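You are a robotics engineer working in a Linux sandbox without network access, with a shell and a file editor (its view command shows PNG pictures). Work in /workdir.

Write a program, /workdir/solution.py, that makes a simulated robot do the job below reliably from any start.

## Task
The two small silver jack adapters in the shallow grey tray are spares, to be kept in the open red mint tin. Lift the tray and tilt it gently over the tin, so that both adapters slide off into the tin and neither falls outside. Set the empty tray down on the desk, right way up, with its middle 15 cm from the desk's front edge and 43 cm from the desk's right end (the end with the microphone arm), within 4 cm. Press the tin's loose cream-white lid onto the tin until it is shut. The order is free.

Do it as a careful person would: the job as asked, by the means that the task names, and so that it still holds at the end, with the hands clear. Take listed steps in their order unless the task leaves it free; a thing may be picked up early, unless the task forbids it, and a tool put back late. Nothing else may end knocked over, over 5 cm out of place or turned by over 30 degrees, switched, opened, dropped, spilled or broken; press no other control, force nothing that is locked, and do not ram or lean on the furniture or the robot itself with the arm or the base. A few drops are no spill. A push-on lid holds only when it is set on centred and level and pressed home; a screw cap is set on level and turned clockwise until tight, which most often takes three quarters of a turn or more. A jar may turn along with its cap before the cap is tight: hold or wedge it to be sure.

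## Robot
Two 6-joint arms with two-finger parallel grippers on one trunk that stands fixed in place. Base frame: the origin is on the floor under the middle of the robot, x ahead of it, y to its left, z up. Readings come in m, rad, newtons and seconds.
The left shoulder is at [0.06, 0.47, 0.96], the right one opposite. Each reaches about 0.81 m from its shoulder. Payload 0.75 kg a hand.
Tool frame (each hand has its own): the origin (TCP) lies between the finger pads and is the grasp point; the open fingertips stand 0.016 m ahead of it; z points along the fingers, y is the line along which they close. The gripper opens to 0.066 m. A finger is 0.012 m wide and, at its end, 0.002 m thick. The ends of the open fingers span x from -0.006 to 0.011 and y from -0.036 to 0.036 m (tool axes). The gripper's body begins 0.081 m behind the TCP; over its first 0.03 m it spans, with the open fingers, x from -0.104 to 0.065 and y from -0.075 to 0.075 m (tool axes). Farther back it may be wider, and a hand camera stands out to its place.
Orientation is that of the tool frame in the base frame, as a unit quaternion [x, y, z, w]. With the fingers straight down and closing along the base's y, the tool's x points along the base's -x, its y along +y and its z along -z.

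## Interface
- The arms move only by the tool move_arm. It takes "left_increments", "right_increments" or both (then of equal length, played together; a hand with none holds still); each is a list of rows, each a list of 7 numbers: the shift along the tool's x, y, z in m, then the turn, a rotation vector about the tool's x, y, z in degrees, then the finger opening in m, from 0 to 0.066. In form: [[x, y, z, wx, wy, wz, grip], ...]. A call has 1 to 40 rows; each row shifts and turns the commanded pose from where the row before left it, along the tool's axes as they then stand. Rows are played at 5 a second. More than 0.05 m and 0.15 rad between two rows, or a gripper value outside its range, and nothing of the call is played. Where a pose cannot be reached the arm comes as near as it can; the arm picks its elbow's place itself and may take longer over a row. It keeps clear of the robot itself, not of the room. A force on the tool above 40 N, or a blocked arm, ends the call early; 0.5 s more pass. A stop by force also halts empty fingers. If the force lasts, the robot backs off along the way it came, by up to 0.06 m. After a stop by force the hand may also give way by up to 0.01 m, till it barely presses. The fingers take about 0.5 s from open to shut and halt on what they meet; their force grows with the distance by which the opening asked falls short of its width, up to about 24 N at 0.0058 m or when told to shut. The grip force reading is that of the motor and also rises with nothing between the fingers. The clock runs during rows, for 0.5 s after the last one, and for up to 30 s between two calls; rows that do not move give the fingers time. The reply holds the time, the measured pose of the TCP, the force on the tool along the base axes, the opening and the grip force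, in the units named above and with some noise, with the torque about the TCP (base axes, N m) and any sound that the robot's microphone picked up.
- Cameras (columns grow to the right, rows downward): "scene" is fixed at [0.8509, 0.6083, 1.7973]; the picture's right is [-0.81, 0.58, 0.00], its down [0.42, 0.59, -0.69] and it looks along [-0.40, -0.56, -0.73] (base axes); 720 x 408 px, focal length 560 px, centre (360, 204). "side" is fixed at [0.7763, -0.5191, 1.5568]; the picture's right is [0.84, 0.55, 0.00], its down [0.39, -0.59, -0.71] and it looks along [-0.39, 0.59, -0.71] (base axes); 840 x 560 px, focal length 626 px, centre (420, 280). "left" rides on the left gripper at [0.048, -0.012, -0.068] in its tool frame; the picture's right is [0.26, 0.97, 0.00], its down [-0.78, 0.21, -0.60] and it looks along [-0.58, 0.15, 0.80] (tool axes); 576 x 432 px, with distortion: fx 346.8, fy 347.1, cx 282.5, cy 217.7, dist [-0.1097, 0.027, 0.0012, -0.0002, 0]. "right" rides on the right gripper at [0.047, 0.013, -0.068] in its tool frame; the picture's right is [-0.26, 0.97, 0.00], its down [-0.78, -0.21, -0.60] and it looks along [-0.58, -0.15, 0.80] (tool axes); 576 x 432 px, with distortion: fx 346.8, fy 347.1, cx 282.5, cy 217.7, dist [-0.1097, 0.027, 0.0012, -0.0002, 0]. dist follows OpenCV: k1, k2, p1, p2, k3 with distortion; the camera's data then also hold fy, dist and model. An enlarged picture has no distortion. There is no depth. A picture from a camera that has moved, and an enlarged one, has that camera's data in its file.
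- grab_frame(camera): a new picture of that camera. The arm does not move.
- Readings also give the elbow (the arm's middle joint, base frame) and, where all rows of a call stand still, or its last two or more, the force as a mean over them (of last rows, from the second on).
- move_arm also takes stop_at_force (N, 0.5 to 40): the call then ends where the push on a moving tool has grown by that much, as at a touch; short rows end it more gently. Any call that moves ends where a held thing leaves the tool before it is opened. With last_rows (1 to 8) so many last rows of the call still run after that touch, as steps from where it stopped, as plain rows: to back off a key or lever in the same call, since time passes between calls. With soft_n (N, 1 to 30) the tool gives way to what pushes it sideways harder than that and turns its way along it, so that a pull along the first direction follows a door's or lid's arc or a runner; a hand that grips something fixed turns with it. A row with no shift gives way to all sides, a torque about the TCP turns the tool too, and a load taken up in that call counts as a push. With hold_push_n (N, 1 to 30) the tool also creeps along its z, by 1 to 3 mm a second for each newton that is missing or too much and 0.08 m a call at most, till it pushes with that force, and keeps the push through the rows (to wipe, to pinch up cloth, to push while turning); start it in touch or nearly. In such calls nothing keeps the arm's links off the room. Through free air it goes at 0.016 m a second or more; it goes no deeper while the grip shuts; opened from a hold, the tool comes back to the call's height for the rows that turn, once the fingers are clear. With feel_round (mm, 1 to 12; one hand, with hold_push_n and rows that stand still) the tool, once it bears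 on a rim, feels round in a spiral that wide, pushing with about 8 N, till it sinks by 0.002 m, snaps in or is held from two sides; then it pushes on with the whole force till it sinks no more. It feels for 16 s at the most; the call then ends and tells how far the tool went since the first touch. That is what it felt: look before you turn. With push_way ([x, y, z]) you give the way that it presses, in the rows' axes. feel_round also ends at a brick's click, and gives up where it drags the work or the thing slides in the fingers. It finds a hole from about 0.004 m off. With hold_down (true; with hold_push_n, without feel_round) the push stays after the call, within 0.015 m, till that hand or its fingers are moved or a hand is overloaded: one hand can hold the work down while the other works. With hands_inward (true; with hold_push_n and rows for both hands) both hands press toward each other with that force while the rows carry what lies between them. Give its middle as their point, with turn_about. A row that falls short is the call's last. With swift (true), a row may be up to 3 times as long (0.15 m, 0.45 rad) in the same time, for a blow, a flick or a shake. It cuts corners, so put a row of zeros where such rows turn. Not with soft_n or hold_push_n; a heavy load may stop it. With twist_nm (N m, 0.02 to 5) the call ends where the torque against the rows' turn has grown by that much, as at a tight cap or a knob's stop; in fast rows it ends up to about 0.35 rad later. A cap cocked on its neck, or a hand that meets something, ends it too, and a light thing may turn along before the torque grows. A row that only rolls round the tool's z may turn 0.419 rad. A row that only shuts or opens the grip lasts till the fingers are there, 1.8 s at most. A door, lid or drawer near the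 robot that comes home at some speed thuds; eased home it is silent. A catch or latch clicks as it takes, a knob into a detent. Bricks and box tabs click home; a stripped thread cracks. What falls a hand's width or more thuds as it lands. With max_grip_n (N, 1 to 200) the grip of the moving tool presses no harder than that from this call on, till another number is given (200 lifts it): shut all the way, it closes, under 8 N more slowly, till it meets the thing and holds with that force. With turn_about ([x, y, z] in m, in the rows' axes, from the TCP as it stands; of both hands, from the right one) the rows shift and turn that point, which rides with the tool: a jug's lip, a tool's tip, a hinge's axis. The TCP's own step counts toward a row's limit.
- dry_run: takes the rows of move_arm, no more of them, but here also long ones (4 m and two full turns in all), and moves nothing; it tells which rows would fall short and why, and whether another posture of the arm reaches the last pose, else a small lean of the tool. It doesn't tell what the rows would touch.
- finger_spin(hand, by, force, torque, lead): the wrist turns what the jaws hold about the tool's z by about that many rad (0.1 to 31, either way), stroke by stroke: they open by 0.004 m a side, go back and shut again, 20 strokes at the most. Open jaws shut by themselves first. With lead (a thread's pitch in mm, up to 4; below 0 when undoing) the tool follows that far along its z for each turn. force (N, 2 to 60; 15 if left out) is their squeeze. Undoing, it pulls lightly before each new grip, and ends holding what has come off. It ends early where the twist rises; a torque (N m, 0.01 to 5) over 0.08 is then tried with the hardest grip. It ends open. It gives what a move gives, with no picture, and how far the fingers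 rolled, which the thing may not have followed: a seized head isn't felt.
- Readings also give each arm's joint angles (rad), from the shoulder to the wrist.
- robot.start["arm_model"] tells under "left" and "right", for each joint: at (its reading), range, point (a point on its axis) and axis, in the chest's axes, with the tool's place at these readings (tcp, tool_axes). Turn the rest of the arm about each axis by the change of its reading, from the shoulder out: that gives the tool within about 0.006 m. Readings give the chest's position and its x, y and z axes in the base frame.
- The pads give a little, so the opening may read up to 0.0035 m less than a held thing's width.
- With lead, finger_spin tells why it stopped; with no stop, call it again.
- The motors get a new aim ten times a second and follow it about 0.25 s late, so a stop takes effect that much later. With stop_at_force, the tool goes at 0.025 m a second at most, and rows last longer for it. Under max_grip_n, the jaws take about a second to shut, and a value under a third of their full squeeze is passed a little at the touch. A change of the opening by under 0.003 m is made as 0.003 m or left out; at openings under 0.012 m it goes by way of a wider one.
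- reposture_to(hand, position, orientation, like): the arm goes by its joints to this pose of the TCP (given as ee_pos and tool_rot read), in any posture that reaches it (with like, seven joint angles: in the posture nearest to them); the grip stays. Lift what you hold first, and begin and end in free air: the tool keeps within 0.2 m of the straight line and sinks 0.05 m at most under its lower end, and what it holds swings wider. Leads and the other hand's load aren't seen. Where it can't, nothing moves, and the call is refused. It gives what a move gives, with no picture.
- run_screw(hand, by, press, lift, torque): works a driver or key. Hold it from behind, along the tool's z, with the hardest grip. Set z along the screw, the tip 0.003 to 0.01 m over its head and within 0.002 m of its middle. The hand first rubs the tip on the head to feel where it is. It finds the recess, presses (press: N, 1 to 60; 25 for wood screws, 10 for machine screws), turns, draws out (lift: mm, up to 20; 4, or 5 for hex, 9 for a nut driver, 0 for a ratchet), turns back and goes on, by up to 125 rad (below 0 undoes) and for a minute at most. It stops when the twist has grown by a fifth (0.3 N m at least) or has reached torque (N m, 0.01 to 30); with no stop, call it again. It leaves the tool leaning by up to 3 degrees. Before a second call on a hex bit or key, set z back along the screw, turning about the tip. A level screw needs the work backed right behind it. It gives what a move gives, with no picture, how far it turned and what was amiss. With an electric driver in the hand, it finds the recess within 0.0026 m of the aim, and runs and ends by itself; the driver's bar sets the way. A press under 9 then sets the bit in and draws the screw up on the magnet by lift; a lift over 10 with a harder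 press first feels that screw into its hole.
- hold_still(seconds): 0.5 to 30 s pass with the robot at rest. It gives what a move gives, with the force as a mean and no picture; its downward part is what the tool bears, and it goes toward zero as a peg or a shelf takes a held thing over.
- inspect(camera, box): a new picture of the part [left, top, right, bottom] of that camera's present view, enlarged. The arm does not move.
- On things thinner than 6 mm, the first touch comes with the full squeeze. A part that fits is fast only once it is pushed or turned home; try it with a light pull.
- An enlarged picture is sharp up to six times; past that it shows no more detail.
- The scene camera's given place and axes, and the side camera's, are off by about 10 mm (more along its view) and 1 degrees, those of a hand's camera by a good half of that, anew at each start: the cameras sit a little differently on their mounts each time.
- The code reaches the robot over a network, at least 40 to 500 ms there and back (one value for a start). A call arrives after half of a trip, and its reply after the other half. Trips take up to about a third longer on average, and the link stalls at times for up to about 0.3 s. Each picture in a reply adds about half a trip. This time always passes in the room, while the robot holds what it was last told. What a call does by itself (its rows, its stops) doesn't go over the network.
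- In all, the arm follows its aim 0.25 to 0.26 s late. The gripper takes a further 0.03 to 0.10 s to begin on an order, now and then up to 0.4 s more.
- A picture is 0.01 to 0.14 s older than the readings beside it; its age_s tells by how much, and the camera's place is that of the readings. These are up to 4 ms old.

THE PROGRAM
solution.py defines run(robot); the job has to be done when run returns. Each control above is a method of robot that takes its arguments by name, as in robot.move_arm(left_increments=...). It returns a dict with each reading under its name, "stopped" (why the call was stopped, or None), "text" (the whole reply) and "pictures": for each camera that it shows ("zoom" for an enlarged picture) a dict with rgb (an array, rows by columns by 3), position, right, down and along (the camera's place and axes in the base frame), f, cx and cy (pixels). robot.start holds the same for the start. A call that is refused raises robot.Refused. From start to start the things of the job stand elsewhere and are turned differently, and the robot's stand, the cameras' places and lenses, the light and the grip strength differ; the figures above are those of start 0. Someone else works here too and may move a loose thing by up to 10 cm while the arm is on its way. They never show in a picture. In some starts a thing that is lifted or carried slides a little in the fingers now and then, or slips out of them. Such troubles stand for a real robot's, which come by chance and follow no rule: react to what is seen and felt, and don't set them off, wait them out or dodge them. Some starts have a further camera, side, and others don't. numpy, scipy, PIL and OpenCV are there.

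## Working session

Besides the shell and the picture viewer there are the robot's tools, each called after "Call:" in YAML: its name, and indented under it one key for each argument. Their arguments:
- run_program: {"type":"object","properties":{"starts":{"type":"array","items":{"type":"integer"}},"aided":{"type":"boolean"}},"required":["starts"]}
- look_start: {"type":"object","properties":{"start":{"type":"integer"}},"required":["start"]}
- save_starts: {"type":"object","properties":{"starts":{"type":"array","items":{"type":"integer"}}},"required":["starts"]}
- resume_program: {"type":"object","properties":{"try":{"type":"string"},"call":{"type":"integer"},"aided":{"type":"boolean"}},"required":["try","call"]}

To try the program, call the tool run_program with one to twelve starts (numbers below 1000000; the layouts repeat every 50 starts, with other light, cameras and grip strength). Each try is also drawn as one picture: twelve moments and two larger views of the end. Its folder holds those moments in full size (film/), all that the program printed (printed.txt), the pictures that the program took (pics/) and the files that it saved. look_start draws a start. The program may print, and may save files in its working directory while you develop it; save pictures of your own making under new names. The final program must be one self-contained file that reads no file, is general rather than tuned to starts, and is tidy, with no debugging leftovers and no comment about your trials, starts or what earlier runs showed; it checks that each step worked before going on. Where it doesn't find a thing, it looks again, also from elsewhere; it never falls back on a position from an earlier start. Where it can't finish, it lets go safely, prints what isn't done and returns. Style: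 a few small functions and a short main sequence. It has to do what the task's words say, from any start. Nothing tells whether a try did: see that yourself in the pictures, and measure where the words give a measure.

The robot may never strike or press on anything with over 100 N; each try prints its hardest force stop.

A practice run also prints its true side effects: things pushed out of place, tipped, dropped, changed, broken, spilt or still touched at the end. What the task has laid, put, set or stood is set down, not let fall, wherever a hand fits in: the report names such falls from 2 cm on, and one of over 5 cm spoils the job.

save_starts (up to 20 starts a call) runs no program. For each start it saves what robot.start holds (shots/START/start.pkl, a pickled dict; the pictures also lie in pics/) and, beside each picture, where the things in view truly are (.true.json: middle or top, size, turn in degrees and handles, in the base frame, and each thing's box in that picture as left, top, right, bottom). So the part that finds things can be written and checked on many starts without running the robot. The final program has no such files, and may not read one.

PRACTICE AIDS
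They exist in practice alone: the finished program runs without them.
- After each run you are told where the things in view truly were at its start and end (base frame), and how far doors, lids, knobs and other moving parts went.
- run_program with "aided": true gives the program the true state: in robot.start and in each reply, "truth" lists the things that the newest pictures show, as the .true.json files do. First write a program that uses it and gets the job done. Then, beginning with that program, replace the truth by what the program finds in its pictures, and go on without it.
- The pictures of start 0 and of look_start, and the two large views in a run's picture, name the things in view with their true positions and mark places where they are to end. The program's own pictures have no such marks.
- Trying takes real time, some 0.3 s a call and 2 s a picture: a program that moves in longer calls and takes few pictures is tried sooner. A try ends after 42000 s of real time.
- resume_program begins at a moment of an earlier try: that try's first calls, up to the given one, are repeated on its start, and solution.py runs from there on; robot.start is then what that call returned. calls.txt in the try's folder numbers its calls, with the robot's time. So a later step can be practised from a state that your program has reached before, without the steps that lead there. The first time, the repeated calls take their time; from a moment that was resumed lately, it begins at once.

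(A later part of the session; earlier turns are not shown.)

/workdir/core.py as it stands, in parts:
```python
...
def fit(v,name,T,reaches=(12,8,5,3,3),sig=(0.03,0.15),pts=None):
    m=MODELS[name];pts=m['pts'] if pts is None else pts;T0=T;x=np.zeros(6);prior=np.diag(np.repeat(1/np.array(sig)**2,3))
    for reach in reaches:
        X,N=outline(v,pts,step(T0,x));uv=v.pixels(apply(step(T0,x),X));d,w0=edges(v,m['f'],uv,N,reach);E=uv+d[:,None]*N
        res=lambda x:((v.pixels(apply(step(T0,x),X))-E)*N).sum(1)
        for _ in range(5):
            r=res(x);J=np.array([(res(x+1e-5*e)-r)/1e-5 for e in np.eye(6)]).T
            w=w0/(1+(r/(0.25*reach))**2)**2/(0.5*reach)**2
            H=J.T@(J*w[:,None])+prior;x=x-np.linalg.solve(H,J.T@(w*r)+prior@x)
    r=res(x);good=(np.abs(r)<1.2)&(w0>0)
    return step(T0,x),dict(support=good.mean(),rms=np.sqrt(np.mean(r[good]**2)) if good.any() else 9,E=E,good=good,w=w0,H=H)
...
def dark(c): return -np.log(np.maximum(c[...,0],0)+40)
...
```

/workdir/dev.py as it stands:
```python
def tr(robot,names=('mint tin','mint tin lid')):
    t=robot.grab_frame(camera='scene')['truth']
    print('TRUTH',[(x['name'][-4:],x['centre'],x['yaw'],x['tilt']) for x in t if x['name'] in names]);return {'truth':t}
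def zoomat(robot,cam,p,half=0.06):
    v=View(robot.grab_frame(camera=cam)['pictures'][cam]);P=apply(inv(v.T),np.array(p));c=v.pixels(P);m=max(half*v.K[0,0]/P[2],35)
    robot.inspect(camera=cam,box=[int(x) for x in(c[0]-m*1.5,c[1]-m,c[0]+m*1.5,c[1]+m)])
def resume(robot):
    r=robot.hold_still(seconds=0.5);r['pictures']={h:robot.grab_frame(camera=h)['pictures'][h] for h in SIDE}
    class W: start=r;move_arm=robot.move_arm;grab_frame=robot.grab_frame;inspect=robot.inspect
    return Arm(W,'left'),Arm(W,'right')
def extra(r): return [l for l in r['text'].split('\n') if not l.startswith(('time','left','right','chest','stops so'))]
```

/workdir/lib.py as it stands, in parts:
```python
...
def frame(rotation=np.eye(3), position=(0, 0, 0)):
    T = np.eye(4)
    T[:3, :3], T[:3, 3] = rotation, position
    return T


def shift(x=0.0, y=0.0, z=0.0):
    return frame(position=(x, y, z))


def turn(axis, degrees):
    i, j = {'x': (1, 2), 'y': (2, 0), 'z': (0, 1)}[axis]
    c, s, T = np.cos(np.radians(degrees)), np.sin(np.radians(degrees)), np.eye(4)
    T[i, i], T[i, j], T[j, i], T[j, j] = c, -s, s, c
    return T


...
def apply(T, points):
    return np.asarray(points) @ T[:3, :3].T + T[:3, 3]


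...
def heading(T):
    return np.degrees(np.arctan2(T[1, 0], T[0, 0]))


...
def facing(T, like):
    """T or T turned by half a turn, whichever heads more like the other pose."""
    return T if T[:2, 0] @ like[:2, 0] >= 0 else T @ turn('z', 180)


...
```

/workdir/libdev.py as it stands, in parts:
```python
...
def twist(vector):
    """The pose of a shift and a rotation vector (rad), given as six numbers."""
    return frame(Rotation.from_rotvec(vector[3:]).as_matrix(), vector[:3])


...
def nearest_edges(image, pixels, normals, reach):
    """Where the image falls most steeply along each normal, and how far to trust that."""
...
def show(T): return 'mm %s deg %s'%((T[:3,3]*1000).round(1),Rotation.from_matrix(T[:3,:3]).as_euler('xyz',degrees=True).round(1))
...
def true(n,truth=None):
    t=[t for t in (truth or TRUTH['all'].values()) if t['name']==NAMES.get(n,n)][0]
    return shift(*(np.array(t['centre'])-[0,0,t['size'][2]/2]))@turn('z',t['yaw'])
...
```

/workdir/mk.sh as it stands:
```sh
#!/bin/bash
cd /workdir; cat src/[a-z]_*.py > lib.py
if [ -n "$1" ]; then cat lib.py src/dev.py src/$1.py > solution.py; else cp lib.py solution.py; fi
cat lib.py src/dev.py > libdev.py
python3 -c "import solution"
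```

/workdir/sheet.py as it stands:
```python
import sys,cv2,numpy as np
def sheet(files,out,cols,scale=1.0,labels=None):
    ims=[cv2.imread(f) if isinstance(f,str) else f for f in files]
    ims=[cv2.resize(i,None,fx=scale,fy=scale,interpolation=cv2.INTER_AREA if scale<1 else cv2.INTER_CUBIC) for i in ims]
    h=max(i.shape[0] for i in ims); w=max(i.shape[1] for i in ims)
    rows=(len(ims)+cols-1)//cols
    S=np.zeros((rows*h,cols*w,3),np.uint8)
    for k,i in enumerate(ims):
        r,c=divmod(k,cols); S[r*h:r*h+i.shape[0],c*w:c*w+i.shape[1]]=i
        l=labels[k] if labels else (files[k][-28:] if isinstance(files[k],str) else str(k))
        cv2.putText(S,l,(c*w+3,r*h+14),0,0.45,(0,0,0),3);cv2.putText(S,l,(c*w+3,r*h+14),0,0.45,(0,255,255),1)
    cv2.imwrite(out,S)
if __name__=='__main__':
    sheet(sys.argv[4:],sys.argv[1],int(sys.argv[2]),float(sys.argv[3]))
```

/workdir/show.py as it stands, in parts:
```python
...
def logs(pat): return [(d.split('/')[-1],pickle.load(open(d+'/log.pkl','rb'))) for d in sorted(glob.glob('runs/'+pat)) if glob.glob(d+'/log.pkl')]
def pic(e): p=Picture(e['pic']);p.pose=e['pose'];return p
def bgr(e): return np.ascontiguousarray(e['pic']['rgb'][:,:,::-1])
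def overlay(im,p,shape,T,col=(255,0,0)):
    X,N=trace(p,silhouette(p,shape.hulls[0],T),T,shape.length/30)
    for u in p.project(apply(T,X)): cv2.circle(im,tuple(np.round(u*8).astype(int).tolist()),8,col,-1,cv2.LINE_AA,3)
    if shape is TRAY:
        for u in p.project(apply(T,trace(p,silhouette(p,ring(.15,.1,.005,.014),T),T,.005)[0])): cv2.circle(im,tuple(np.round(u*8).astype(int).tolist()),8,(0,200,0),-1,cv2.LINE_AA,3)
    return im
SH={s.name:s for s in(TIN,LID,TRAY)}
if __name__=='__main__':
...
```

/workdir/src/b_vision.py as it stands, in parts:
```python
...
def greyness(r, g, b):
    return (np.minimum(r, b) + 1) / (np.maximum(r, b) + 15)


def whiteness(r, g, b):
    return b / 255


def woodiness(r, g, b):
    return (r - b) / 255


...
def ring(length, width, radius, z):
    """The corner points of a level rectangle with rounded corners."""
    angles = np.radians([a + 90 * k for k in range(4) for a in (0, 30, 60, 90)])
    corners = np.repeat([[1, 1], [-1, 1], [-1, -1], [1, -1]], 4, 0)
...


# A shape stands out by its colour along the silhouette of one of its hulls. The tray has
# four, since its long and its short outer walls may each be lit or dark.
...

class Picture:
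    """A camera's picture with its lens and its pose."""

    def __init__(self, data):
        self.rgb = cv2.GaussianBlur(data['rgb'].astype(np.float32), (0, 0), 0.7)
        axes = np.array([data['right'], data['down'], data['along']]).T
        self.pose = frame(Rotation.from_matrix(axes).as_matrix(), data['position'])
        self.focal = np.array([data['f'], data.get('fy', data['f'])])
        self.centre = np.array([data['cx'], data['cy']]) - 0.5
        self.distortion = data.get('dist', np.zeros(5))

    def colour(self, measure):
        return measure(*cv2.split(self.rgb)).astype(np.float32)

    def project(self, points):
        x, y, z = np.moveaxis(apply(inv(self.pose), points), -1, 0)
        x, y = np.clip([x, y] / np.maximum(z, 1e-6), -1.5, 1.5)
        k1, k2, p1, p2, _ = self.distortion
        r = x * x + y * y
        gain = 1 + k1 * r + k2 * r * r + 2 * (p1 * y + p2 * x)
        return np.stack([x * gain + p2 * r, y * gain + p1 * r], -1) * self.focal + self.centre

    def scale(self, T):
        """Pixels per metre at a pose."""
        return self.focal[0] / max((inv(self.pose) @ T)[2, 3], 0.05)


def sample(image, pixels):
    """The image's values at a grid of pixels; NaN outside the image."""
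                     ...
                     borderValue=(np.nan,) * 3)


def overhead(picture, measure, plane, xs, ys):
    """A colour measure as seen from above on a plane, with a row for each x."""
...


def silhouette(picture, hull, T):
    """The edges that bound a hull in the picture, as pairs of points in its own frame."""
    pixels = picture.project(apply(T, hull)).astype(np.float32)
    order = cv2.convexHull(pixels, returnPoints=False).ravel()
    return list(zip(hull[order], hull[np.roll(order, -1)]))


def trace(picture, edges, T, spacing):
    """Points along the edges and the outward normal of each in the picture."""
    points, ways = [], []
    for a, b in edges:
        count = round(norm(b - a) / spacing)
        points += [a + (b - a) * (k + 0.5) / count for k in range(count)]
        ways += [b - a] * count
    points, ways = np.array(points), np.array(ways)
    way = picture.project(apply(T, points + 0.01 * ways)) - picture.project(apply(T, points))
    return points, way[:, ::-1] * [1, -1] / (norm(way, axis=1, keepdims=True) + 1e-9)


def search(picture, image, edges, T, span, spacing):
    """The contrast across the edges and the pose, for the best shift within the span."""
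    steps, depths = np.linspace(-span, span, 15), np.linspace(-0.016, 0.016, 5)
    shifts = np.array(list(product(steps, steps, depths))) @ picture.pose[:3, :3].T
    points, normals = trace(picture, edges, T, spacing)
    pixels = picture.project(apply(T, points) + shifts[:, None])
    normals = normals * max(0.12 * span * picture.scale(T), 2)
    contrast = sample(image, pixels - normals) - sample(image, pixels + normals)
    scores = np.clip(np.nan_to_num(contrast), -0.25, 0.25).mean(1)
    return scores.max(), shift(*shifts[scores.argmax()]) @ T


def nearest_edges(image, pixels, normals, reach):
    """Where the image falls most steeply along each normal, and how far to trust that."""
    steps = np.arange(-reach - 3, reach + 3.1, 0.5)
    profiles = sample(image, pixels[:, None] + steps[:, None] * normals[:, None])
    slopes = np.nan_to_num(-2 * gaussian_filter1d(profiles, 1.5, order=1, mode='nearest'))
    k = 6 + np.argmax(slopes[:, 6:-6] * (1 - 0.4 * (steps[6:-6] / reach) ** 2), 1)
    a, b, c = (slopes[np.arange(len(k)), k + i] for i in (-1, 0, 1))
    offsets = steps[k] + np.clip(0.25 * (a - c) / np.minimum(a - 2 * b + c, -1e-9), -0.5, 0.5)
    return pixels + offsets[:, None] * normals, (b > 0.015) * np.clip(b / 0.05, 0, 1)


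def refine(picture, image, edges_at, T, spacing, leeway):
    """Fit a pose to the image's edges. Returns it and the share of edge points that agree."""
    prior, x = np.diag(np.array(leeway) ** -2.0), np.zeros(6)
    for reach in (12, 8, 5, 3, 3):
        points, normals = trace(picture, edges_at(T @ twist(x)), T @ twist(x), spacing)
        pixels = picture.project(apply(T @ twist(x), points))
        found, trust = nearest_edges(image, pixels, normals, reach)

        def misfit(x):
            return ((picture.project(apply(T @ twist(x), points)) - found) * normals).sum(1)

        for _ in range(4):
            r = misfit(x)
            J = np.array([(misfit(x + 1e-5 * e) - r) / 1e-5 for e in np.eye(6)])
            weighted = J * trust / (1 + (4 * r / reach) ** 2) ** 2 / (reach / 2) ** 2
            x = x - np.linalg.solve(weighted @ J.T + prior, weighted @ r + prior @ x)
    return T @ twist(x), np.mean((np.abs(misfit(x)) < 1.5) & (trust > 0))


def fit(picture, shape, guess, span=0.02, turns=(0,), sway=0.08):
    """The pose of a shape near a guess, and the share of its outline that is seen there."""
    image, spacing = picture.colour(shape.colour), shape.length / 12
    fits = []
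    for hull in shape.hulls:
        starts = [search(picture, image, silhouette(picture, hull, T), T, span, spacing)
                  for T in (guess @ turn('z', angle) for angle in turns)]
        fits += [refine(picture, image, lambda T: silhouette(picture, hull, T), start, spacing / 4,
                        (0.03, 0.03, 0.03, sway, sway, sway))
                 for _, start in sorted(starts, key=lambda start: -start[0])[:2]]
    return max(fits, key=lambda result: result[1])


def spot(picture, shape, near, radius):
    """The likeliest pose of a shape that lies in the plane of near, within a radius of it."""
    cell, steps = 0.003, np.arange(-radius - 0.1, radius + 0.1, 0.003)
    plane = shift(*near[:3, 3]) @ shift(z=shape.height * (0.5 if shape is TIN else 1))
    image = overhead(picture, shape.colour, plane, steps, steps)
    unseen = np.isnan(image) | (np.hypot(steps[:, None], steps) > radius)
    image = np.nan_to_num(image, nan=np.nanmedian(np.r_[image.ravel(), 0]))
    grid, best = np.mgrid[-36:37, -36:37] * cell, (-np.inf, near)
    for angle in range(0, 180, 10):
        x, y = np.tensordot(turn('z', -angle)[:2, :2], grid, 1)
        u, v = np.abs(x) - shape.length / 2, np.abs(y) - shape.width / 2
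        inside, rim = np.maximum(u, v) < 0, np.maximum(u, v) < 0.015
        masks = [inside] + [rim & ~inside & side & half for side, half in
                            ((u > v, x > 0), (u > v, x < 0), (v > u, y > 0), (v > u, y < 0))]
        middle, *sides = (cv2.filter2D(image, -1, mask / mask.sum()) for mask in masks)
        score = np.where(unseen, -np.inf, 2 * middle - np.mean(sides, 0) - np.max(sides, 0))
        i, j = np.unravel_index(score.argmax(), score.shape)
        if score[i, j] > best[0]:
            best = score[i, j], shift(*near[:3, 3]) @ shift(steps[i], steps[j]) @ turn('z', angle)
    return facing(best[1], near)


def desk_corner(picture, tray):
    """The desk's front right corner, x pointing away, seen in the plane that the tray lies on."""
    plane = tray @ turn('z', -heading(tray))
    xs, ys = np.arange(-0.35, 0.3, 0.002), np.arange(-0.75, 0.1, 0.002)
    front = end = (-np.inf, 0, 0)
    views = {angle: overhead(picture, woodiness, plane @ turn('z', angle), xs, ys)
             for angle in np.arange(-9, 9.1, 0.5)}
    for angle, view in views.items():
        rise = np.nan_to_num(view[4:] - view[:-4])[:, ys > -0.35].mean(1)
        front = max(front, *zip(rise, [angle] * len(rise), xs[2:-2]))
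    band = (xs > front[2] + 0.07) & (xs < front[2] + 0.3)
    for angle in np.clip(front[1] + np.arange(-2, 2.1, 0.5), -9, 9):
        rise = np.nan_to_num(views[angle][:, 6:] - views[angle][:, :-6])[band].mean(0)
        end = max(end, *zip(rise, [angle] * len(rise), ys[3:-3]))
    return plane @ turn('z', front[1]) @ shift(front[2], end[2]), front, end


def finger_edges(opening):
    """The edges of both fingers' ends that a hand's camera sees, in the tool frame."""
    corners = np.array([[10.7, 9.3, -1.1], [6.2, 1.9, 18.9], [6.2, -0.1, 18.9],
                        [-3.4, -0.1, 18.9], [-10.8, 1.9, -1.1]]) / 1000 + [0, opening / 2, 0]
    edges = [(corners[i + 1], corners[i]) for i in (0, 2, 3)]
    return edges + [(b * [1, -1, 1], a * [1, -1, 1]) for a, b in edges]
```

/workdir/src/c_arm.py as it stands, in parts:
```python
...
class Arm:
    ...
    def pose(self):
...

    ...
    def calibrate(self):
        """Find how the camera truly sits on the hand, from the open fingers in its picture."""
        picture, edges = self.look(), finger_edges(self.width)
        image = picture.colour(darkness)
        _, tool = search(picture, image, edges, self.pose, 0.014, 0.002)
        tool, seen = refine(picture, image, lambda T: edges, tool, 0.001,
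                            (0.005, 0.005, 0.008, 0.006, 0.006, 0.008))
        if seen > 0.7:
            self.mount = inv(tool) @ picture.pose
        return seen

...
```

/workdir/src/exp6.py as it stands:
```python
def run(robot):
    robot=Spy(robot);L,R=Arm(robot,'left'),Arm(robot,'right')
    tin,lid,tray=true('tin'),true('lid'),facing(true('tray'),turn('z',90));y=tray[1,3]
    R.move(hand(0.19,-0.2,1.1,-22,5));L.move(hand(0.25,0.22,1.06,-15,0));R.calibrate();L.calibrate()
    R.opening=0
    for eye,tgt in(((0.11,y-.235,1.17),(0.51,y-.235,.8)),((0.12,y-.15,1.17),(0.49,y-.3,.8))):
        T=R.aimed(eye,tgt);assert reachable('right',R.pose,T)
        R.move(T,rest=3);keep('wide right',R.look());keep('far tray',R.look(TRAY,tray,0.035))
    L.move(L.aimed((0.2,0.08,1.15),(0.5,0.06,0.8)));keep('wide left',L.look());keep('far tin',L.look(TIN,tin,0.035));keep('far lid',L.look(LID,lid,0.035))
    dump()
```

View /workdir/v/a.png

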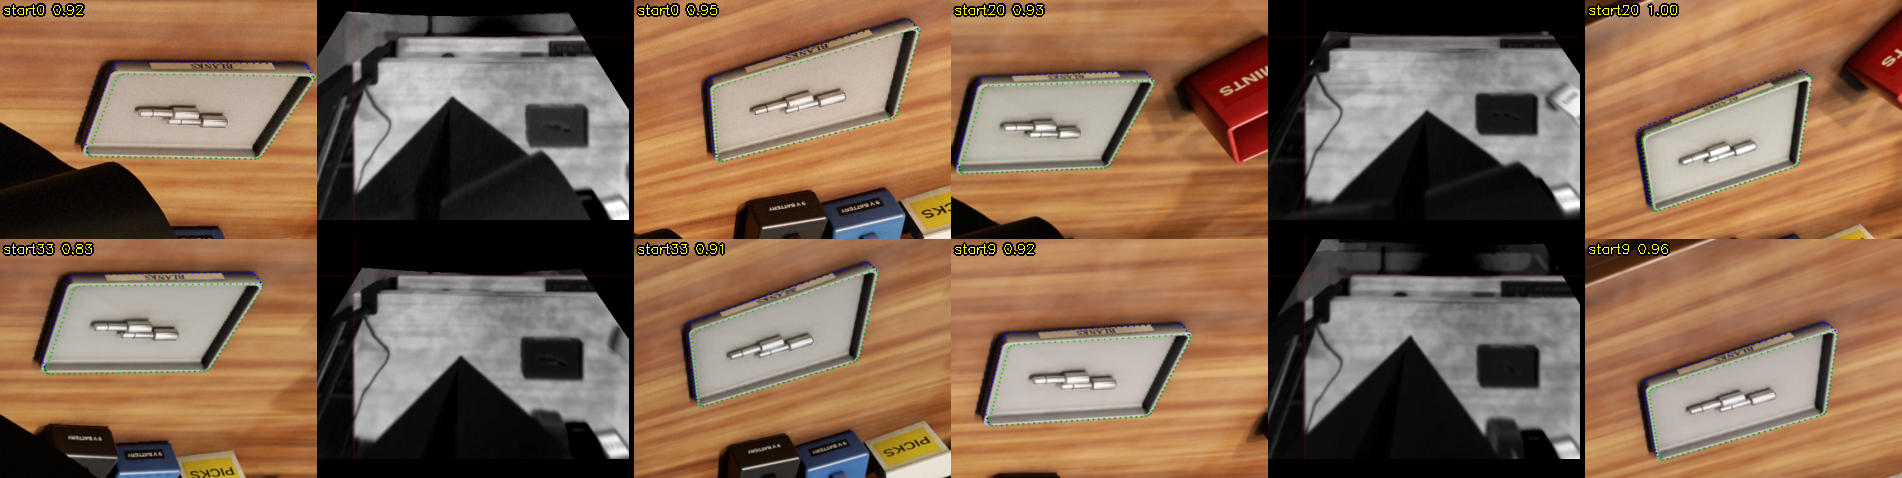

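```bash
cd /workdir; python3 - <<'E'
s=open('src/b_vision.py').read()
a=s.index("# A shape stands");b=s.index("class Picture")
s=s[:a]+'''def block(length, width, radius, height):
    return np.r_[ring(length, width, radius, 0), ring(length, width, radius, height)]


# A shape stands out by a colour measure along the silhouettes of its hulls.
Shape = namedtuple('Shape', 'name length width height colour hulls')
TIN = Shape('tin', 0.065, 0.05, 0.07, redness, [block(0.065, 0.05, 0.003, 0.07)])
LID = Shape('lid', 0.068, 0.053, 0.012, whiteness, [ring(0.068, 0.053, 0.003, 0.012)])
TRAY = Shape('tray', 0.15, 0.1, 0.014, paleness,
             [block(0.15, 0.1, 0.005, 0.014), ring(0.15, 0.1, 0.005, 0.014)])
TILTED_TRAY = TRAY._replace(colour=greyness, hulls=TRAY.hulls[:1])


'''+s[b:]
s=s.replace('''def woodiness''','''def paleness(r, g, b):
    return (greyness(r, g, b) + whiteness(r, g, b)) / 2


def woodiness''')
a=s.index("def silhouette");b=s.index("def trace")
s=s[:a]+'''def silhouette(picture, shape, T):
    """The edges that bound a shape in the picture, as pairs of points in its own frame."""
    edges = []
    for hull in shape.hulls:
        pixels = picture.project(apply(T, hull)).astype(np.float32)
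        order = cv2.convexHull(pixels, returnPoints=False).ravel()
        edges += zip(hull[order], hull[np.roll(order, -1)])
    return edges


'''+s[b:]
a=s.index("def search");b=s.index("def nearest_edges")
s=s[:a]+'''def search(picture, image, edges, T, span, spacing):
    """For several depths: the best contrast across the edges within the span, and its pose."""
    steps = np.linspace(-span, span, 17)
    points, normals = trace(picture, edges, T, spacing)
    normals = normals * max(0.1 * span * picture.scale(T), 2)
    for depth in np.linspace(-1.2 * span, 1.2 * span, 7):
        shifts = np.array(list(product(steps, steps, [depth]))) @ picture.pose[:3, :3].T
        pixels = picture.project(apply(T, points) + shifts[:, None])
        contrast = sample(image, pixels - normals) - sample(image, pixels + normals)
        scores = np.clip(np.nan_to_num(contrast), -0.2, 0.2).mean(1)
        yield scores.max(), shift(*shifts[scores.argmax()]) @ T


'''+s[b:]
a=s.index("    fits = []");b=s.index("def spot")
s=s[:a]+'''    starts = [start for T in (guess @ turn('z', angle) for angle in turns)
              for start in search(picture, image, silhouette(picture, shape, T), T, span, spacing)]
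    fits = [refine(picture, image, lambda T: silhouette(picture, shape, T), start, spacing / 4,
                   (0.03, 0.03, 0.03, sway, sway, sway))
            for _, start in sorted(starts, key=lambda start: -start[0])[:8]]
    return max(fits, key=lambda result: result[1])


'''+s[b:]
open('src/b_vision.py','w').write(s)
s=open('src/c_arm.py').read().replace("_, tool = search(picture, image, edges, self.pose, 0.014, 0.002)","_, tool = max(search(picture, image, edges, self.pose, 0.014, 0.002), key=lambda s: s[0])")
open('src/c_arm.py','w').write(s)
s=open('show.py').read().replace('silhouette(p,shape.hulls[0],T)','silhouette(p,shape,T)');a=s.index("    if shape is TRAY");b=s.index("    return im");s=s[:a]+s[b:];s=s.replace("(TIN,LID,TRAY)}","(TIN,LID,TRAY)};SH['tilted']=TILTED_TRAY")
open('show.py','w').write(s)
E
./mk.sh; cat > t9.py <<'E'
from show import *
import time
ims,lab=[],[];prof=[]
for n,L in logs('011*'):
    for i in(0,2):
        w,z=pic(L[i]),pic(L[i+1]);G=true('tray',L[i]['truth'].values());t=time.time()
        S=spot(w,TRAY,shift(.45,-.13,.8),.25);T,q=fit(z,TRAY,S,0.03,(-6,0,6));t1=time.time()-t
        C,f,e=desk_corner(w,T);print(n,round(q,2),show(inv(G)@T),'|',(inv(C)@T)[:2,3],round(t1,1))
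        ims.append(overlay(bgr(L[i+1]),z,TRAY,T));lab.append(f'{n[4:]} {q:.2f}')
        xs=np.arange(-.28,-.06,.002);P=facing(T,turn('z',90))@turn('z',-90)
        o=np.stack([overhead(w,lambda r,g,b:(r,g,b)[k],P,xs,np.arange(-.4,.1,.002)) for k in(2,1,0)],-1);o=np.nan_to_num(o).astype(np.uint8);o[60,::8]=255;prof.append(cv2.resize(o,None,fx=2.3,fy=3.9))
for n,L in logs('010*'):
    for e in L:
        if e['tag']!='near tray': continue
        p=pic(e);G=true('tray',e['truth'].values());T,q=fit(p,TRAY,G,0.025,(-6,0,6));print(n,round(q,2),show(inv(G)@T));ims.append(overlay(bgr(e),p,TRAY,T));lab.append(f'{n[4:]} {q:.2f}')
sheet(ims+prof,'v/a.png',6,0.55,lab+['']*8)
E
python3 t9.py
```

```text
011_start0 0.73 mm [-38.9  11.8 -25.5] deg [ -2.1  -1.4 179. ] | [0.238 0.55 ] 0.6
011_start0 0.73 mm [-41.    8.5 -41.5] deg [ -1.6   0.2 177.8] | [ 0.236 -0.084] 0.6
011_start20 0.73 mm [ 34.6   9.9 -20.8] deg [  1.1   3.3 179.3] | [0.2   0.536] 0.6
011_start20 0.75 mm [ 34.9  12.2 -14.5] deg [  0.6   3.2 179.3] | [0.196 0.536] 0.6
011_start33 0.74 mm [  5.1 -24.2 -26.9] deg [  4.1  -0.7 179.8] | [0.214 0.54 ] 0.6
011_start33 0.79 mm [ 10.8 -22.7 -25.1] deg [  4.2  -0.1 179.8] | [0.208 0.536] 0.6
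011_start9 0.72 mm [12.4 20.4 -3. ] deg [  -0.9    2.1 -178.1] | [0.234 0.542] 0.6
011_start9 0.73 mm [-1.6 32.6  4.7] deg [  -2.6    1.7 -178.5] | [ 0.234 -0.082] 0.6
010_start0 0.66 mm [-8.6  6.6 -0.9] deg [-0.7 -0.6 -1.6]
010_start12 0.75 mm [-12.2  -5.1 -25.2] deg [ 4.5 -0.4  2.1]
010_start2 0.88 mm [-3.4 -0.  -6. ] deg [ 2.9 -1.   1.7]
010_start20 0.88 mm [ -3.7 -11.   -5.8] deg [-3.3 -0.6  2.6]
010_start29 0.84 mm [-19.4   7.5 -17.1] deg [-4.7 -0.9 -5.1]
010_start7 0.9 mm [-4.6 -3.5 -3. ] deg [ 0.7 -0.1  1.9]
```

View /workdir/v/a.png

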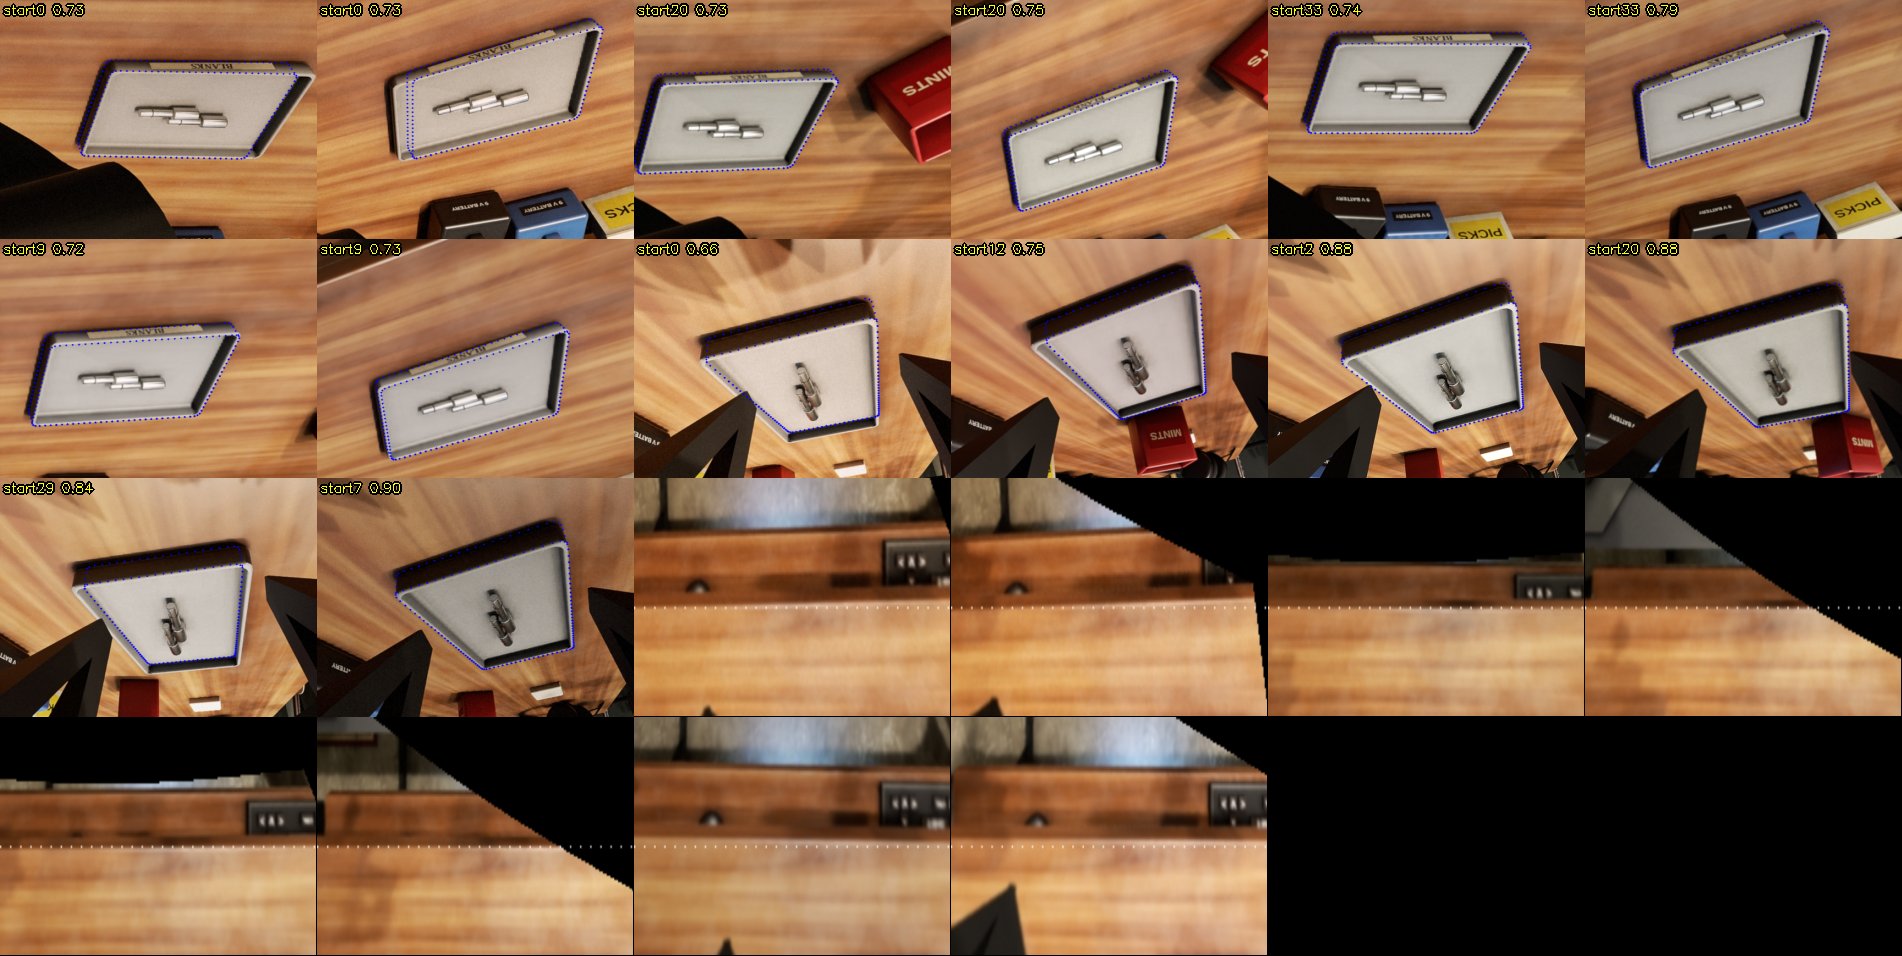

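```bash
cd /workdir; python3 - <<'E'
s=open('src/b_vision.py').read()
a=s.index("def block(");b=s.index("class Picture")
s=s[:a]+'''# A shape stands out by a colour measure along the silhouette of one of its hulls. The tray has
# four, since its long and its short outer walls may each be lit or dark.
Shape = namedtuple('Shape', 'name length width height colour hulls')
TIN = Shape('tin', 0.065, 0.05, 0.07, redness,
            [np.r_[ring(0.065, 0.05, 0.003, 0), ring(0.065, 0.05, 0.003, 0.07)]])
LID = Shape('lid', 0.068, 0.053, 0.012, whiteness, [ring(0.068, 0.053, 0.003, 0.012)])
TRAY = Shape('tray', 0.15, 0.1, 0.014, greyness,
             [np.r_[ring(0.15, 0.1, 0.005, 0.014), ring(length, width, 0.005, 0)]
              for length, width in product((0.15, 0.1), (0.1, 0.05))])
TILTED_TRAY = TRAY._replace(hulls=TRAY.hulls[:1])
TRAY_WALL, TRAY_FLOOR = 0.0025, 0.0035


'''+s[b:]
a=s.index("def paleness");b=s.index("def woodiness");s=s[:a]+s[b:]
a=s.index("def silhouette");b=s.index("def trace")
s=s[:a]+'''def silhouette(picture, hull, T):
    """The edges that bound a hull in the picture, as pairs of points in its own frame."""
    pixels = picture.project(apply(T, hull)).astype(np.float32)
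    order = cv2.convexHull(pixels, returnPoints=False).ravel()
    return list(zip(hull[order], hull[np.roll(order, -1)]))


def tray_edges(picture, T):
    """Where the tray's bright rim and floor meet its darker walls."""
    edges = []
    for angle, x, y in ((0, 0.075, 0.042), (90, 0.05, 0.067), (180, 0.075, 0.042), (270, 0.05, 0.067)):
        lines = [(x, y, TRAY.height)]
        if (inv(T @ turn('z', angle)) @ picture.pose)[0, 3] < x - 0.03:
            lines += [(x - TRAY_WALL, y, TRAY_FLOOR), (x - TRAY_WALL, -y, TRAY.height)]
        edges += [apply(turn('z', angle), [(x, y, z), (x, -y, z)]) for x, y, z in lines]
    return edges


'''+s[b:]
s=s.replace("def refine(picture, image, edges_at, T, spacing, leeway):","def refine(picture, image, edges_at, T, spacing, leeway, reaches=(12, 8, 5, 3, 3)):").replace("for reach in (12, 8, 5, 3, 3):","for reach in reaches:")
a=s.index("    starts = [start for T");b=s.index("def spot")
s=s[:a]+'''    leeway, fits = (0.03, 0.03, 0.03, sway, sway, sway), []
    for hull in shape.hulls:
        starts = [start for T in (guess @ turn('z', angle) for angle in turns)
                  for start in search(picture, image, silhouette(picture, hull, T), T, span, spacing)]
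        fits += [refine(picture, image, lambda T: silhouette(picture, hull, T), T, spacing / 4, leeway)
                 for _, T in sorted(starts, key=lambda start: -start[0])[:3]]
    if shape is TRAY:
        image = picture.colour(whiteness)
        fits = [refine(picture, image, lambda T: tray_edges(picture, T), T, spacing / 4, leeway, (5, 3, 3))
                for T, _ in fits]
    return max(fits, key=lambda result: result[1])


'''+s[b:]
a=s.index("def desk_corner");b=s.index("def finger_edges")
s=s[:a]+'''def desk_corner(picture, tray):
    """The desk's front right corner, x pointing away, seen in the plane that the tray lies on."""
    plane = tray @ turn('z', -heading(tray))
    xs, ys = np.arange(-0.35, 0.3, 0.002), np.arange(-0.75, 0.1, 0.002)
    views = {angle: overhead(picture, lambda r, g, b: g + r - b, plane @ turn('z', angle), xs, ys)
             for angle in np.arange(-9, 9.1, 0.5)}
    front = end = (-np.inf, 0, 0)
    for angle, view in views.items():
        rise = np.nan_to_num(view[4:] - view[:-4])[:, ys > -0.35].mean(1)
        front = max(front, *zip(rise, [angle] * len(rise), xs[2:-2]))
    band = (xs > front[2] + 0.07) & (xs < front[2] + 0.3)
    for angle in np.clip(front[1] + np.arange(-2, 2.1, 0.5), -9, 9):
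        rise = np.nan_to_num(views[angle][:, 6:] - views[angle][:, :-6])[band].mean(0)
        end = max(end, *zip(rise, [angle] * len(rise), ys[3:-3]))
    return plane @ turn('z', front[1]) @ shift(front[2], end[2]), front, end


'''+s[b:]
open('src/b_vision.py','w').write(s)
s=open('show.py').read().replace('silhouette(p,shape,T)','tray_edges(p,T) if shape is TRAY else silhouette(p,shape.hulls[0],T)')
open('show.py','w').write(s)
s=open('t9.py').read().replace("sheet(ims+prof,'v/a.png',6,0.55,lab+['']*8)","sheet(ims,'v/a.png',5,0.6,lab)").replace("o[60,::8]=255;","pr=o[:,25:].astype(float).mean(1);print(pr[20:75:3].T.round().astype(int)) if i==0 else 0;")
open('t9.py','w').write(s)
E
./mk.sh; python3 t9.py; python3 -c "
from show import *
L=logs('011_start0')[0][1];p=pic(L[1]);T=true('tray',L[1]['truth'].values())
for e in(silhouette(p,TRAY.hulls[0],T),tray_edges(p,T)[:1]):
    X,N=trace(p,e,T,.01);print(((p.project(apply(T,X))-p.project(T[:3,3]))*N).sum(1)[:3])"
```

```text
011_start0 0.8 mm [-43.3   1.3 -15.2] deg [ -0.5  -1.4 179.2] | [0.23  0.548] 0.9
[[ 90  83  33  59  55  40  40  49  39  19  22  25  25  86 106 102 101 102 104]
 [ 91  86  58 101  93  74  73  85  73  43  44  54  59 122 152 151 150 152 156]
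 [ 94  95 100 158 147 128 127 140 126  83  80 102 116 175 203 204 204 206 210]]
011_start0 0.81 mm [-19.5 -20.8 -12.7] deg [   2.7   -2.6 -179.3] | [ 0.162 -0.084] 0.9
011_start20 0.89 mm [ 33.6  11.  -22.3] deg [  1.    3.4 179.2] | [0.162 0.538] 1.3
[[  0   0   0   0   0   1  19  34  29  27  25  36  30  35 112 106 103 100 102]
 [  0   0   0   0   0   2  25  60  55  49  47  60  57  66 153 150 147 145 149]
 [  0   0   0   0   0   3  29  98  94  83  81  96  98 112 197 197 195 194 198]]
011_start20 0.91 mm [ 34.4  13.1 -15.6] deg [  0.5   3.3 179.2] | [0.16  0.536] 0.8
011_start33 0.86 mm [  5.  -24.6 -26.6] deg [  4.3  -0.3 179.9] | [0.162 0.538] 0.8
[[  0   0   2  40  95  52  44  42  33  43  40  24  29  38 115 105 102 100 102]
 [  0   0   3  45 104  81  77  69  59  71  68  49  57  70 153 148 144 143 147]
 [  0   0   4  49 113 126 127 110 100 115 113  86 101 118 197 195 193 192 195]]
011_start33 0.88 mm [ 10.2 -21.9 -26.1] deg [  4.2  -0.  179.7] | [0.162 0.536] 0.9
011_start9 0.81 mm [ -6.5  41.5 -22.9] deg [ -5.7   4.9 178.1] | [0.236 0.554] 1.0
[[ 93  66  56  63  48  41  51  44  32  28  25  29  34  94 106 101 100 102 104]
 [ 92  76  85  95  76  68  78  72  57  47  44  54  63 122 140 138 138 142 146]
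 [ 91  96 128 138 119 110 121 116  95  78  76  93 110 163 183 184 184 187 190]]
011_start9 0.81 mm [-11.4  47.2  -9. ] deg [ -6.6   3.5 179.2] | [ 0.232 -0.084] 1.0
010_start0 0.83 mm [-5.6  8.3  7.1] deg [-0.1  2.8 -2.3]
010_start12 0.96 mm [ -0.2  -3.  -16.6] deg [ 3.6 -3.7  2.7]
010_start2 0.96 mm [-3.3  0.  -6.2] deg [ 2.9 -1.4  1.6]
010_start20 0.93 mm [ -4.  -10.9  -6.3] deg [-3.  -1.   2.6]
010_start29 0.89 mm [-4.7  5.1 -1.5] deg [-4.6  0.4 -5.3]
010_start7 0.94 mm [-4.7 -3.4 -3.2] deg [ 0.8 -0.5  1.9]
[161.0711 161.0711 161.0711]
[143.2647 143.2647 143.2647]
```

View /workdir/v/a.png

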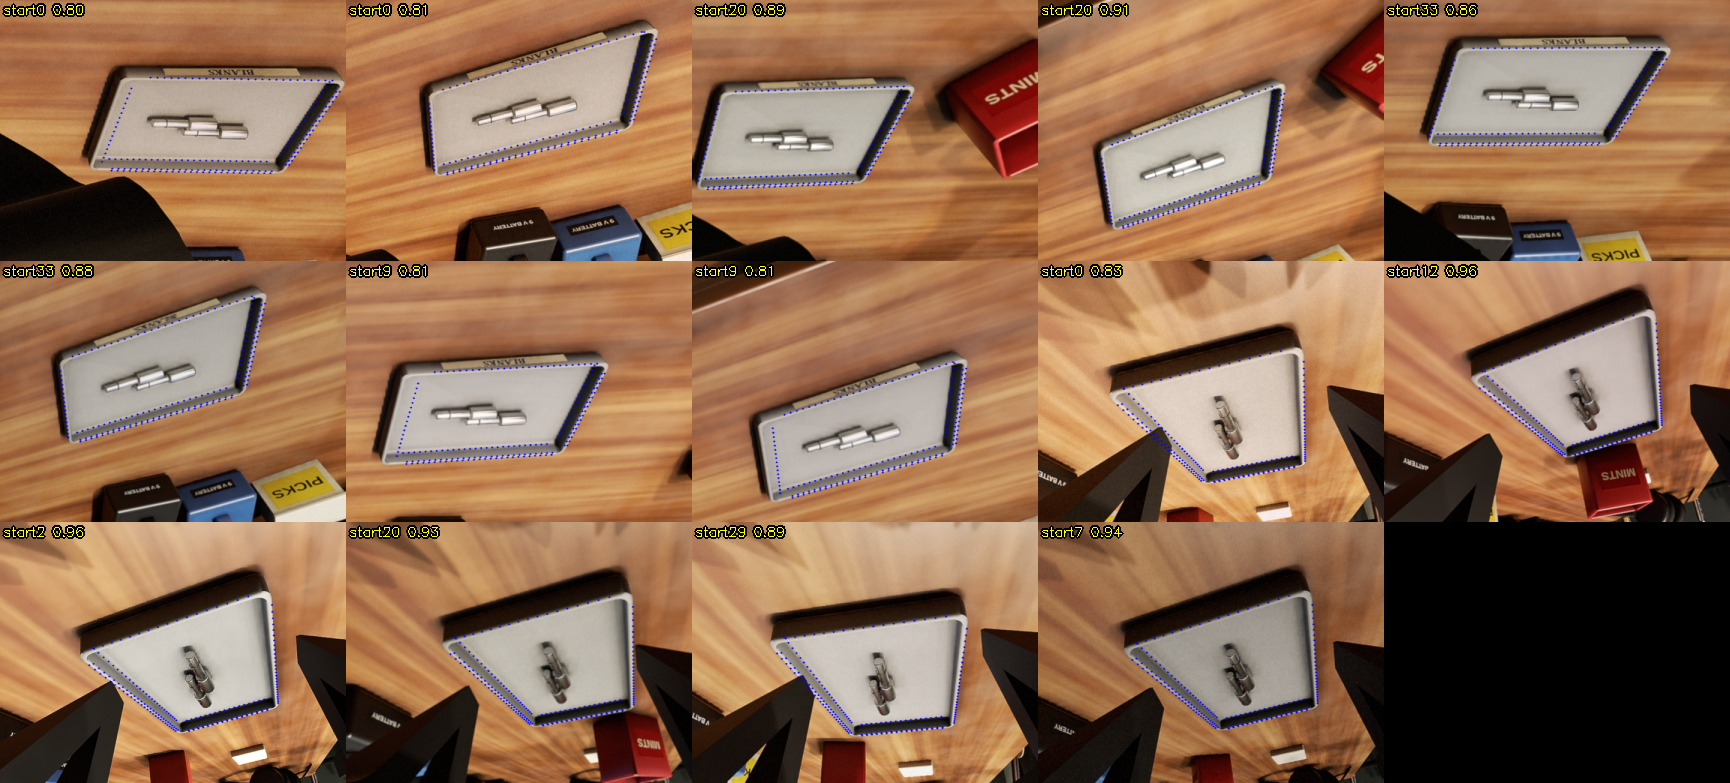

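```bash
cd /workdir; cat > t10.py <<'E'
from show import *
import libdev
from scipy.optimize import least_squares
# joint fit of tray dims
data=[]
for n,L in logs('010*')+logs('011*'):
    for e in L:
        if e['tag'] not in('near tray','far tray'): continue
        p=pic(e);G=true('tray',e['truth'].values());T,q=fit(p,TRAY,G,0.035,(-6,0,6))
        if q>0.85: data.append((p,T,e))
print(len(data))
def edges(p,T,d):
    out=[]
    for k,(angle,x,y) in enumerate(((0,.075,.04),(90,.05+d[0],.065),(180,.075,.04),(270,.05+d[0],.065))):
        lines=[(x,y,.014,0)]
        if (inv(T@turn('z',angle))@p.pose)[0,3]<x-.03: lines+=[(x-.0025-d[1]-d[3],y,.0035+d[2],1),(x-.0025-d[1],-y,.014,2)]
        out+=[(apply(turn('z',angle),np.linspace((x,y,z),(x,-y,z),20)),c+3*(k%2)) for x,y,z,c in lines]
    return out
d=np.zeros(4);X=np.zeros((len(data),6))
for it in range(4):
    obs=[]
    for (p,T,e),x in zip(data,X):
        im=p.colour(whiteness);o=[]
        for P,c in edges(p,T,d):
            u=p.project(apply(T@twist(x),P));w=u[-1]-u[0];N=np.tile(w[::-1]*[1,-1]/norm(w),(20,1));f,t=nearest_edges(im,u,N,3);o.append((f,N,t,c))
        obs.append(o)
    def res(v,split=False):
        r=[(((p.project(apply(T@twist(x),P))-f)*N).sum(1)*t,c,t) for (p,T,e),x,o in zip(data,v[4:].reshape(-1,6),obs) for (P,_),(f,N,t,c) in zip(edges(p,T,v[:4]),o)]
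        return r if split else np.concatenate([a[0] for a in r])
    s=least_squares(res,np.r_[d,X.ravel()],loss='cauchy',f_scale=.4,x_scale=1e-3,max_nfev=8);d=s.x[:4];X=s.x[4:].reshape(-1,6);print(d*1000,np.median(abs(s.fun)))
r=res(s.x,True)
for c in range(6): a=np.concatenate([x[0] for x in r if x[1]==c]);t=np.concatenate([x[2] for x in r if x[1]==c]);print(c,np.median(a),np.mean(abs(a)<1),t.mean())
ims=[]
for k in(1,len(data)-1):
    p,T,e=data[k];im=cv2.resize(bgr(e),None,fx=2,fy=2,interpolation=cv2.INTER_CUBIC)
    for P,c in edges(p,T,d):
        for u in p.project(apply(T@twist(X[k]),P)): cv2.circle(im,tuple(np.round(u*2+.5).astype(int).tolist()),1,(0,0,255),-1)
    ims.append(im[100:760,100:1100])
sheet(ims,'v/a.png',2,0.9)
E
python3 t10.py
```

```text
11
[ 0.127   0.123  -0.1879 -1.0805] 0.12815097774432474
[ 0.0826  0.1261 -0.2328 -1.2044] 0.1289427058426048
[ 0.0845  0.1243 -0.2312 -1.1997] 0.12761432157009886
[ 0.0865  0.1265 -0.2306 -1.2003] 0.12750014188624043
0 -0.03365149253323424 0.7727272727272727 1.0
1 0.31324958549905957 0.5181818181818182 0.85415286
2 -0.006043165702934881 1.0 1.0
3 -0.005822091890821432 0.9954545454545455 0.99642986
4 -0.11957241111434021 0.9681818181818181 0.9462921
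5 -0.12577288692101327 1.0 0.9924194
```

View /workdir/v/a.png

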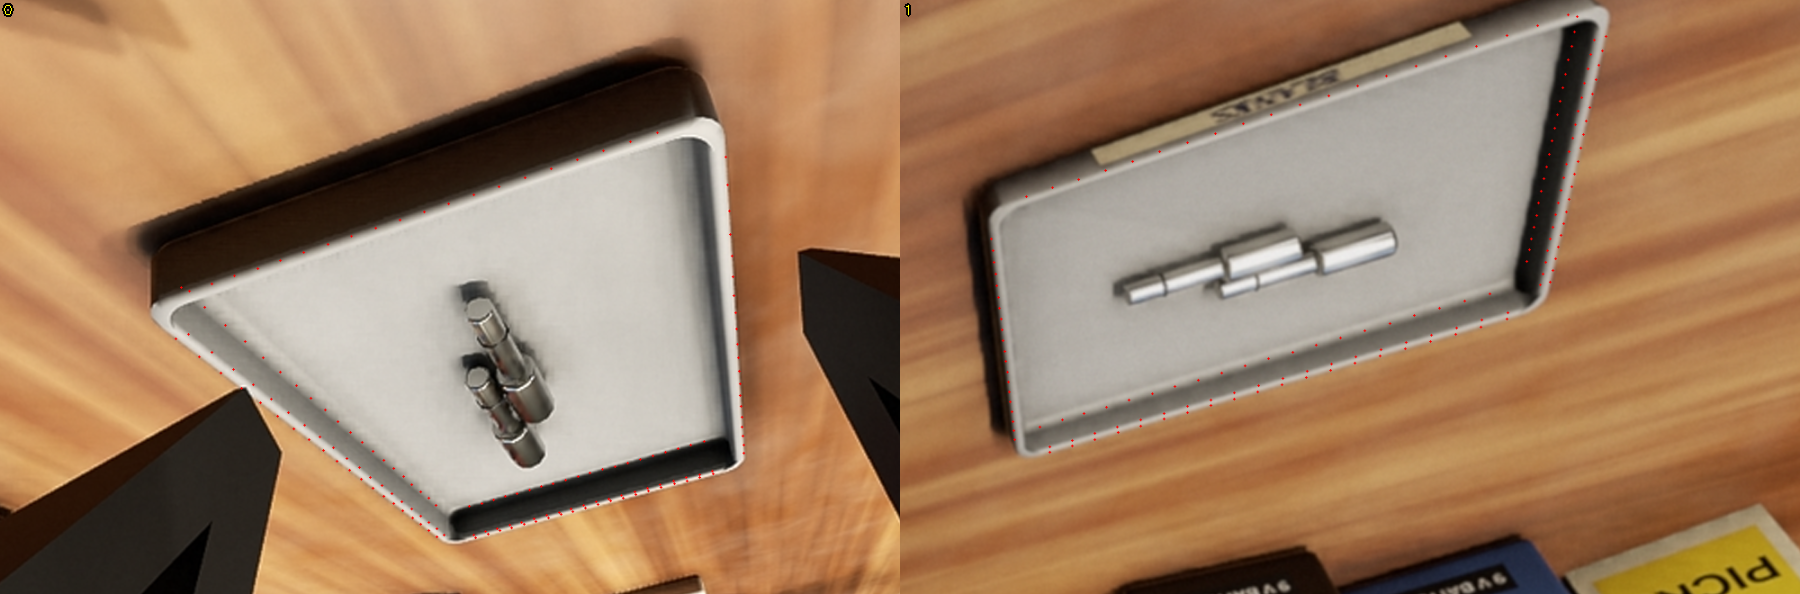

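```bash
cd /workdir; python3 - <<'E'
s=open('src/b_vision.py').read()
a=s.index("def tray_edges");b=s.index("def trace")
s=s[:a]+'''def tray_edges(picture, T):
    """Where the tray's bright rim and its foot may stand out."""
    foot, outer, inner = (silhouette(picture, hull, T) for hull in (
        TRAY.hulls[0], ring(0.15, 0.1, 0.005, 0.014), ring(0.145, 0.095, 0.003, 0.014)))
    return [(a, b) for a, b in foot if a[2] + b[2] == 0] + outer + [(b, a) for a, b in inner]


'''+s[b:]
s=s.replace("np.mean((np.abs(misfit(x)) < 1.5) & (trust > 0))","np.mean(trust / (1 + (misfit(x) / 1.5) ** 4))")
s=s.replace("lambda r, g, b: g + r - b","lambda r, g, b: g").replace("""    for angle, view in views.items():
        rise = np.nan_to_num(view[4:] - view[:-4])[:, ys > -0.35].mean(1)
""","""    for angle, view in views.items():
        rise = np.nan_to_num((view[4:] - view[:-4]) * (wood[4:] > 0.2))[:, ys > -0.35].mean(1)
""").replace("    front = end = (-np","    wood = overhead(picture, woodiness, plane, xs, ys)\n    front = end = (-np").replace("[band].mean(0)","[band].mean(0) * (ys[3:-3] < -0.2)")
open('src/b_vision.py','w').write(s)
s=open('t9.py').read().replace("print(pr[20:75:3].T.round().astype(int)) if i==0 else 0;","").replace("round(t1,1))","np.array([f,e]).ravel())")
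open('t9.py','w').write(s)
E
./mk.sh; python3 t9.py
```

```text
011_start0 0.66 mm [-39.2  -2.8 -11.5] deg [  0.   -2.  179.8] | [0.164 0.546] [105.9998   0.5     -0.164   81.7806   2.5     -0.546 ]
011_start0 0.66 mm [-24.1 -14.5 -19. ] deg [   1.8   -2.1 -179.8] | [0.164 0.542] [96.1182  1.     -0.164  25.5215  2.5    -0.542 ]
011_start20 0.73 mm [ 33.5  11.1 -22.5] deg [  0.9   3.3 179.2] | [0.162 0.538] [98.2779 -0.5    -0.162  58.5618  0.5    -0.538 ]
011_start20 0.76 mm [ 34.3  13.2 -15.9] deg [  0.6   3.2 179.3] | [0.162 0.54 ] [55.8546 -0.5    -0.162  54.9405  0.     -0.54  ]
011_start33 0.71 mm [  5.  -24.6 -26.7] deg [  4.3  -0.3 179.9] | [0.162 0.538] [102.569    0.      -0.162   69.8137   1.5     -0.538 ]
011_start33 0.73 mm [ 10.2 -21.9 -26.2] deg [  4.2  -0.1 179.7] | [0.162 0.538] [65.9526  0.     -0.162  61.6305 -0.5    -0.538 ]
011_start9 0.67 mm [13.  17.3 -1.8] deg [  -2.2    2.7 -179.1] | [0.162 0.538] [92.1262  1.     -0.162  62.9037  2.5    -0.538 ]
011_start9 0.72 mm [ 2.2 24.2 10.3] deg [  -3.2    1.7 -178.7] | [0.162 0.258] [98.3177  1.5    -0.162  32.244   3.5    -0.258 ]
010_start0 0.69 mm [-7.5  8.4  7.1] deg [-0.1  2.9 -2.3]
010_start12 0.8 mm [ -0.2  -3.  -16.6] deg [ 3.6 -3.6  2.7]
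010_start2 0.81 mm [-3.3  0.  -6.2] deg [ 3.  -1.4  1.6]
010_start20 0.77 mm [ -4.3 -10.9  -6.2] deg [-3.1 -0.7  2.6]
010_start29 0.76 mm [-4.7  5.1 -1.6] deg [-4.5  0.4 -5.3]
010_start7 0.81 mm [-5.1 -3.5 -3.1] deg [ 0.7 -0.2  1.9]
```

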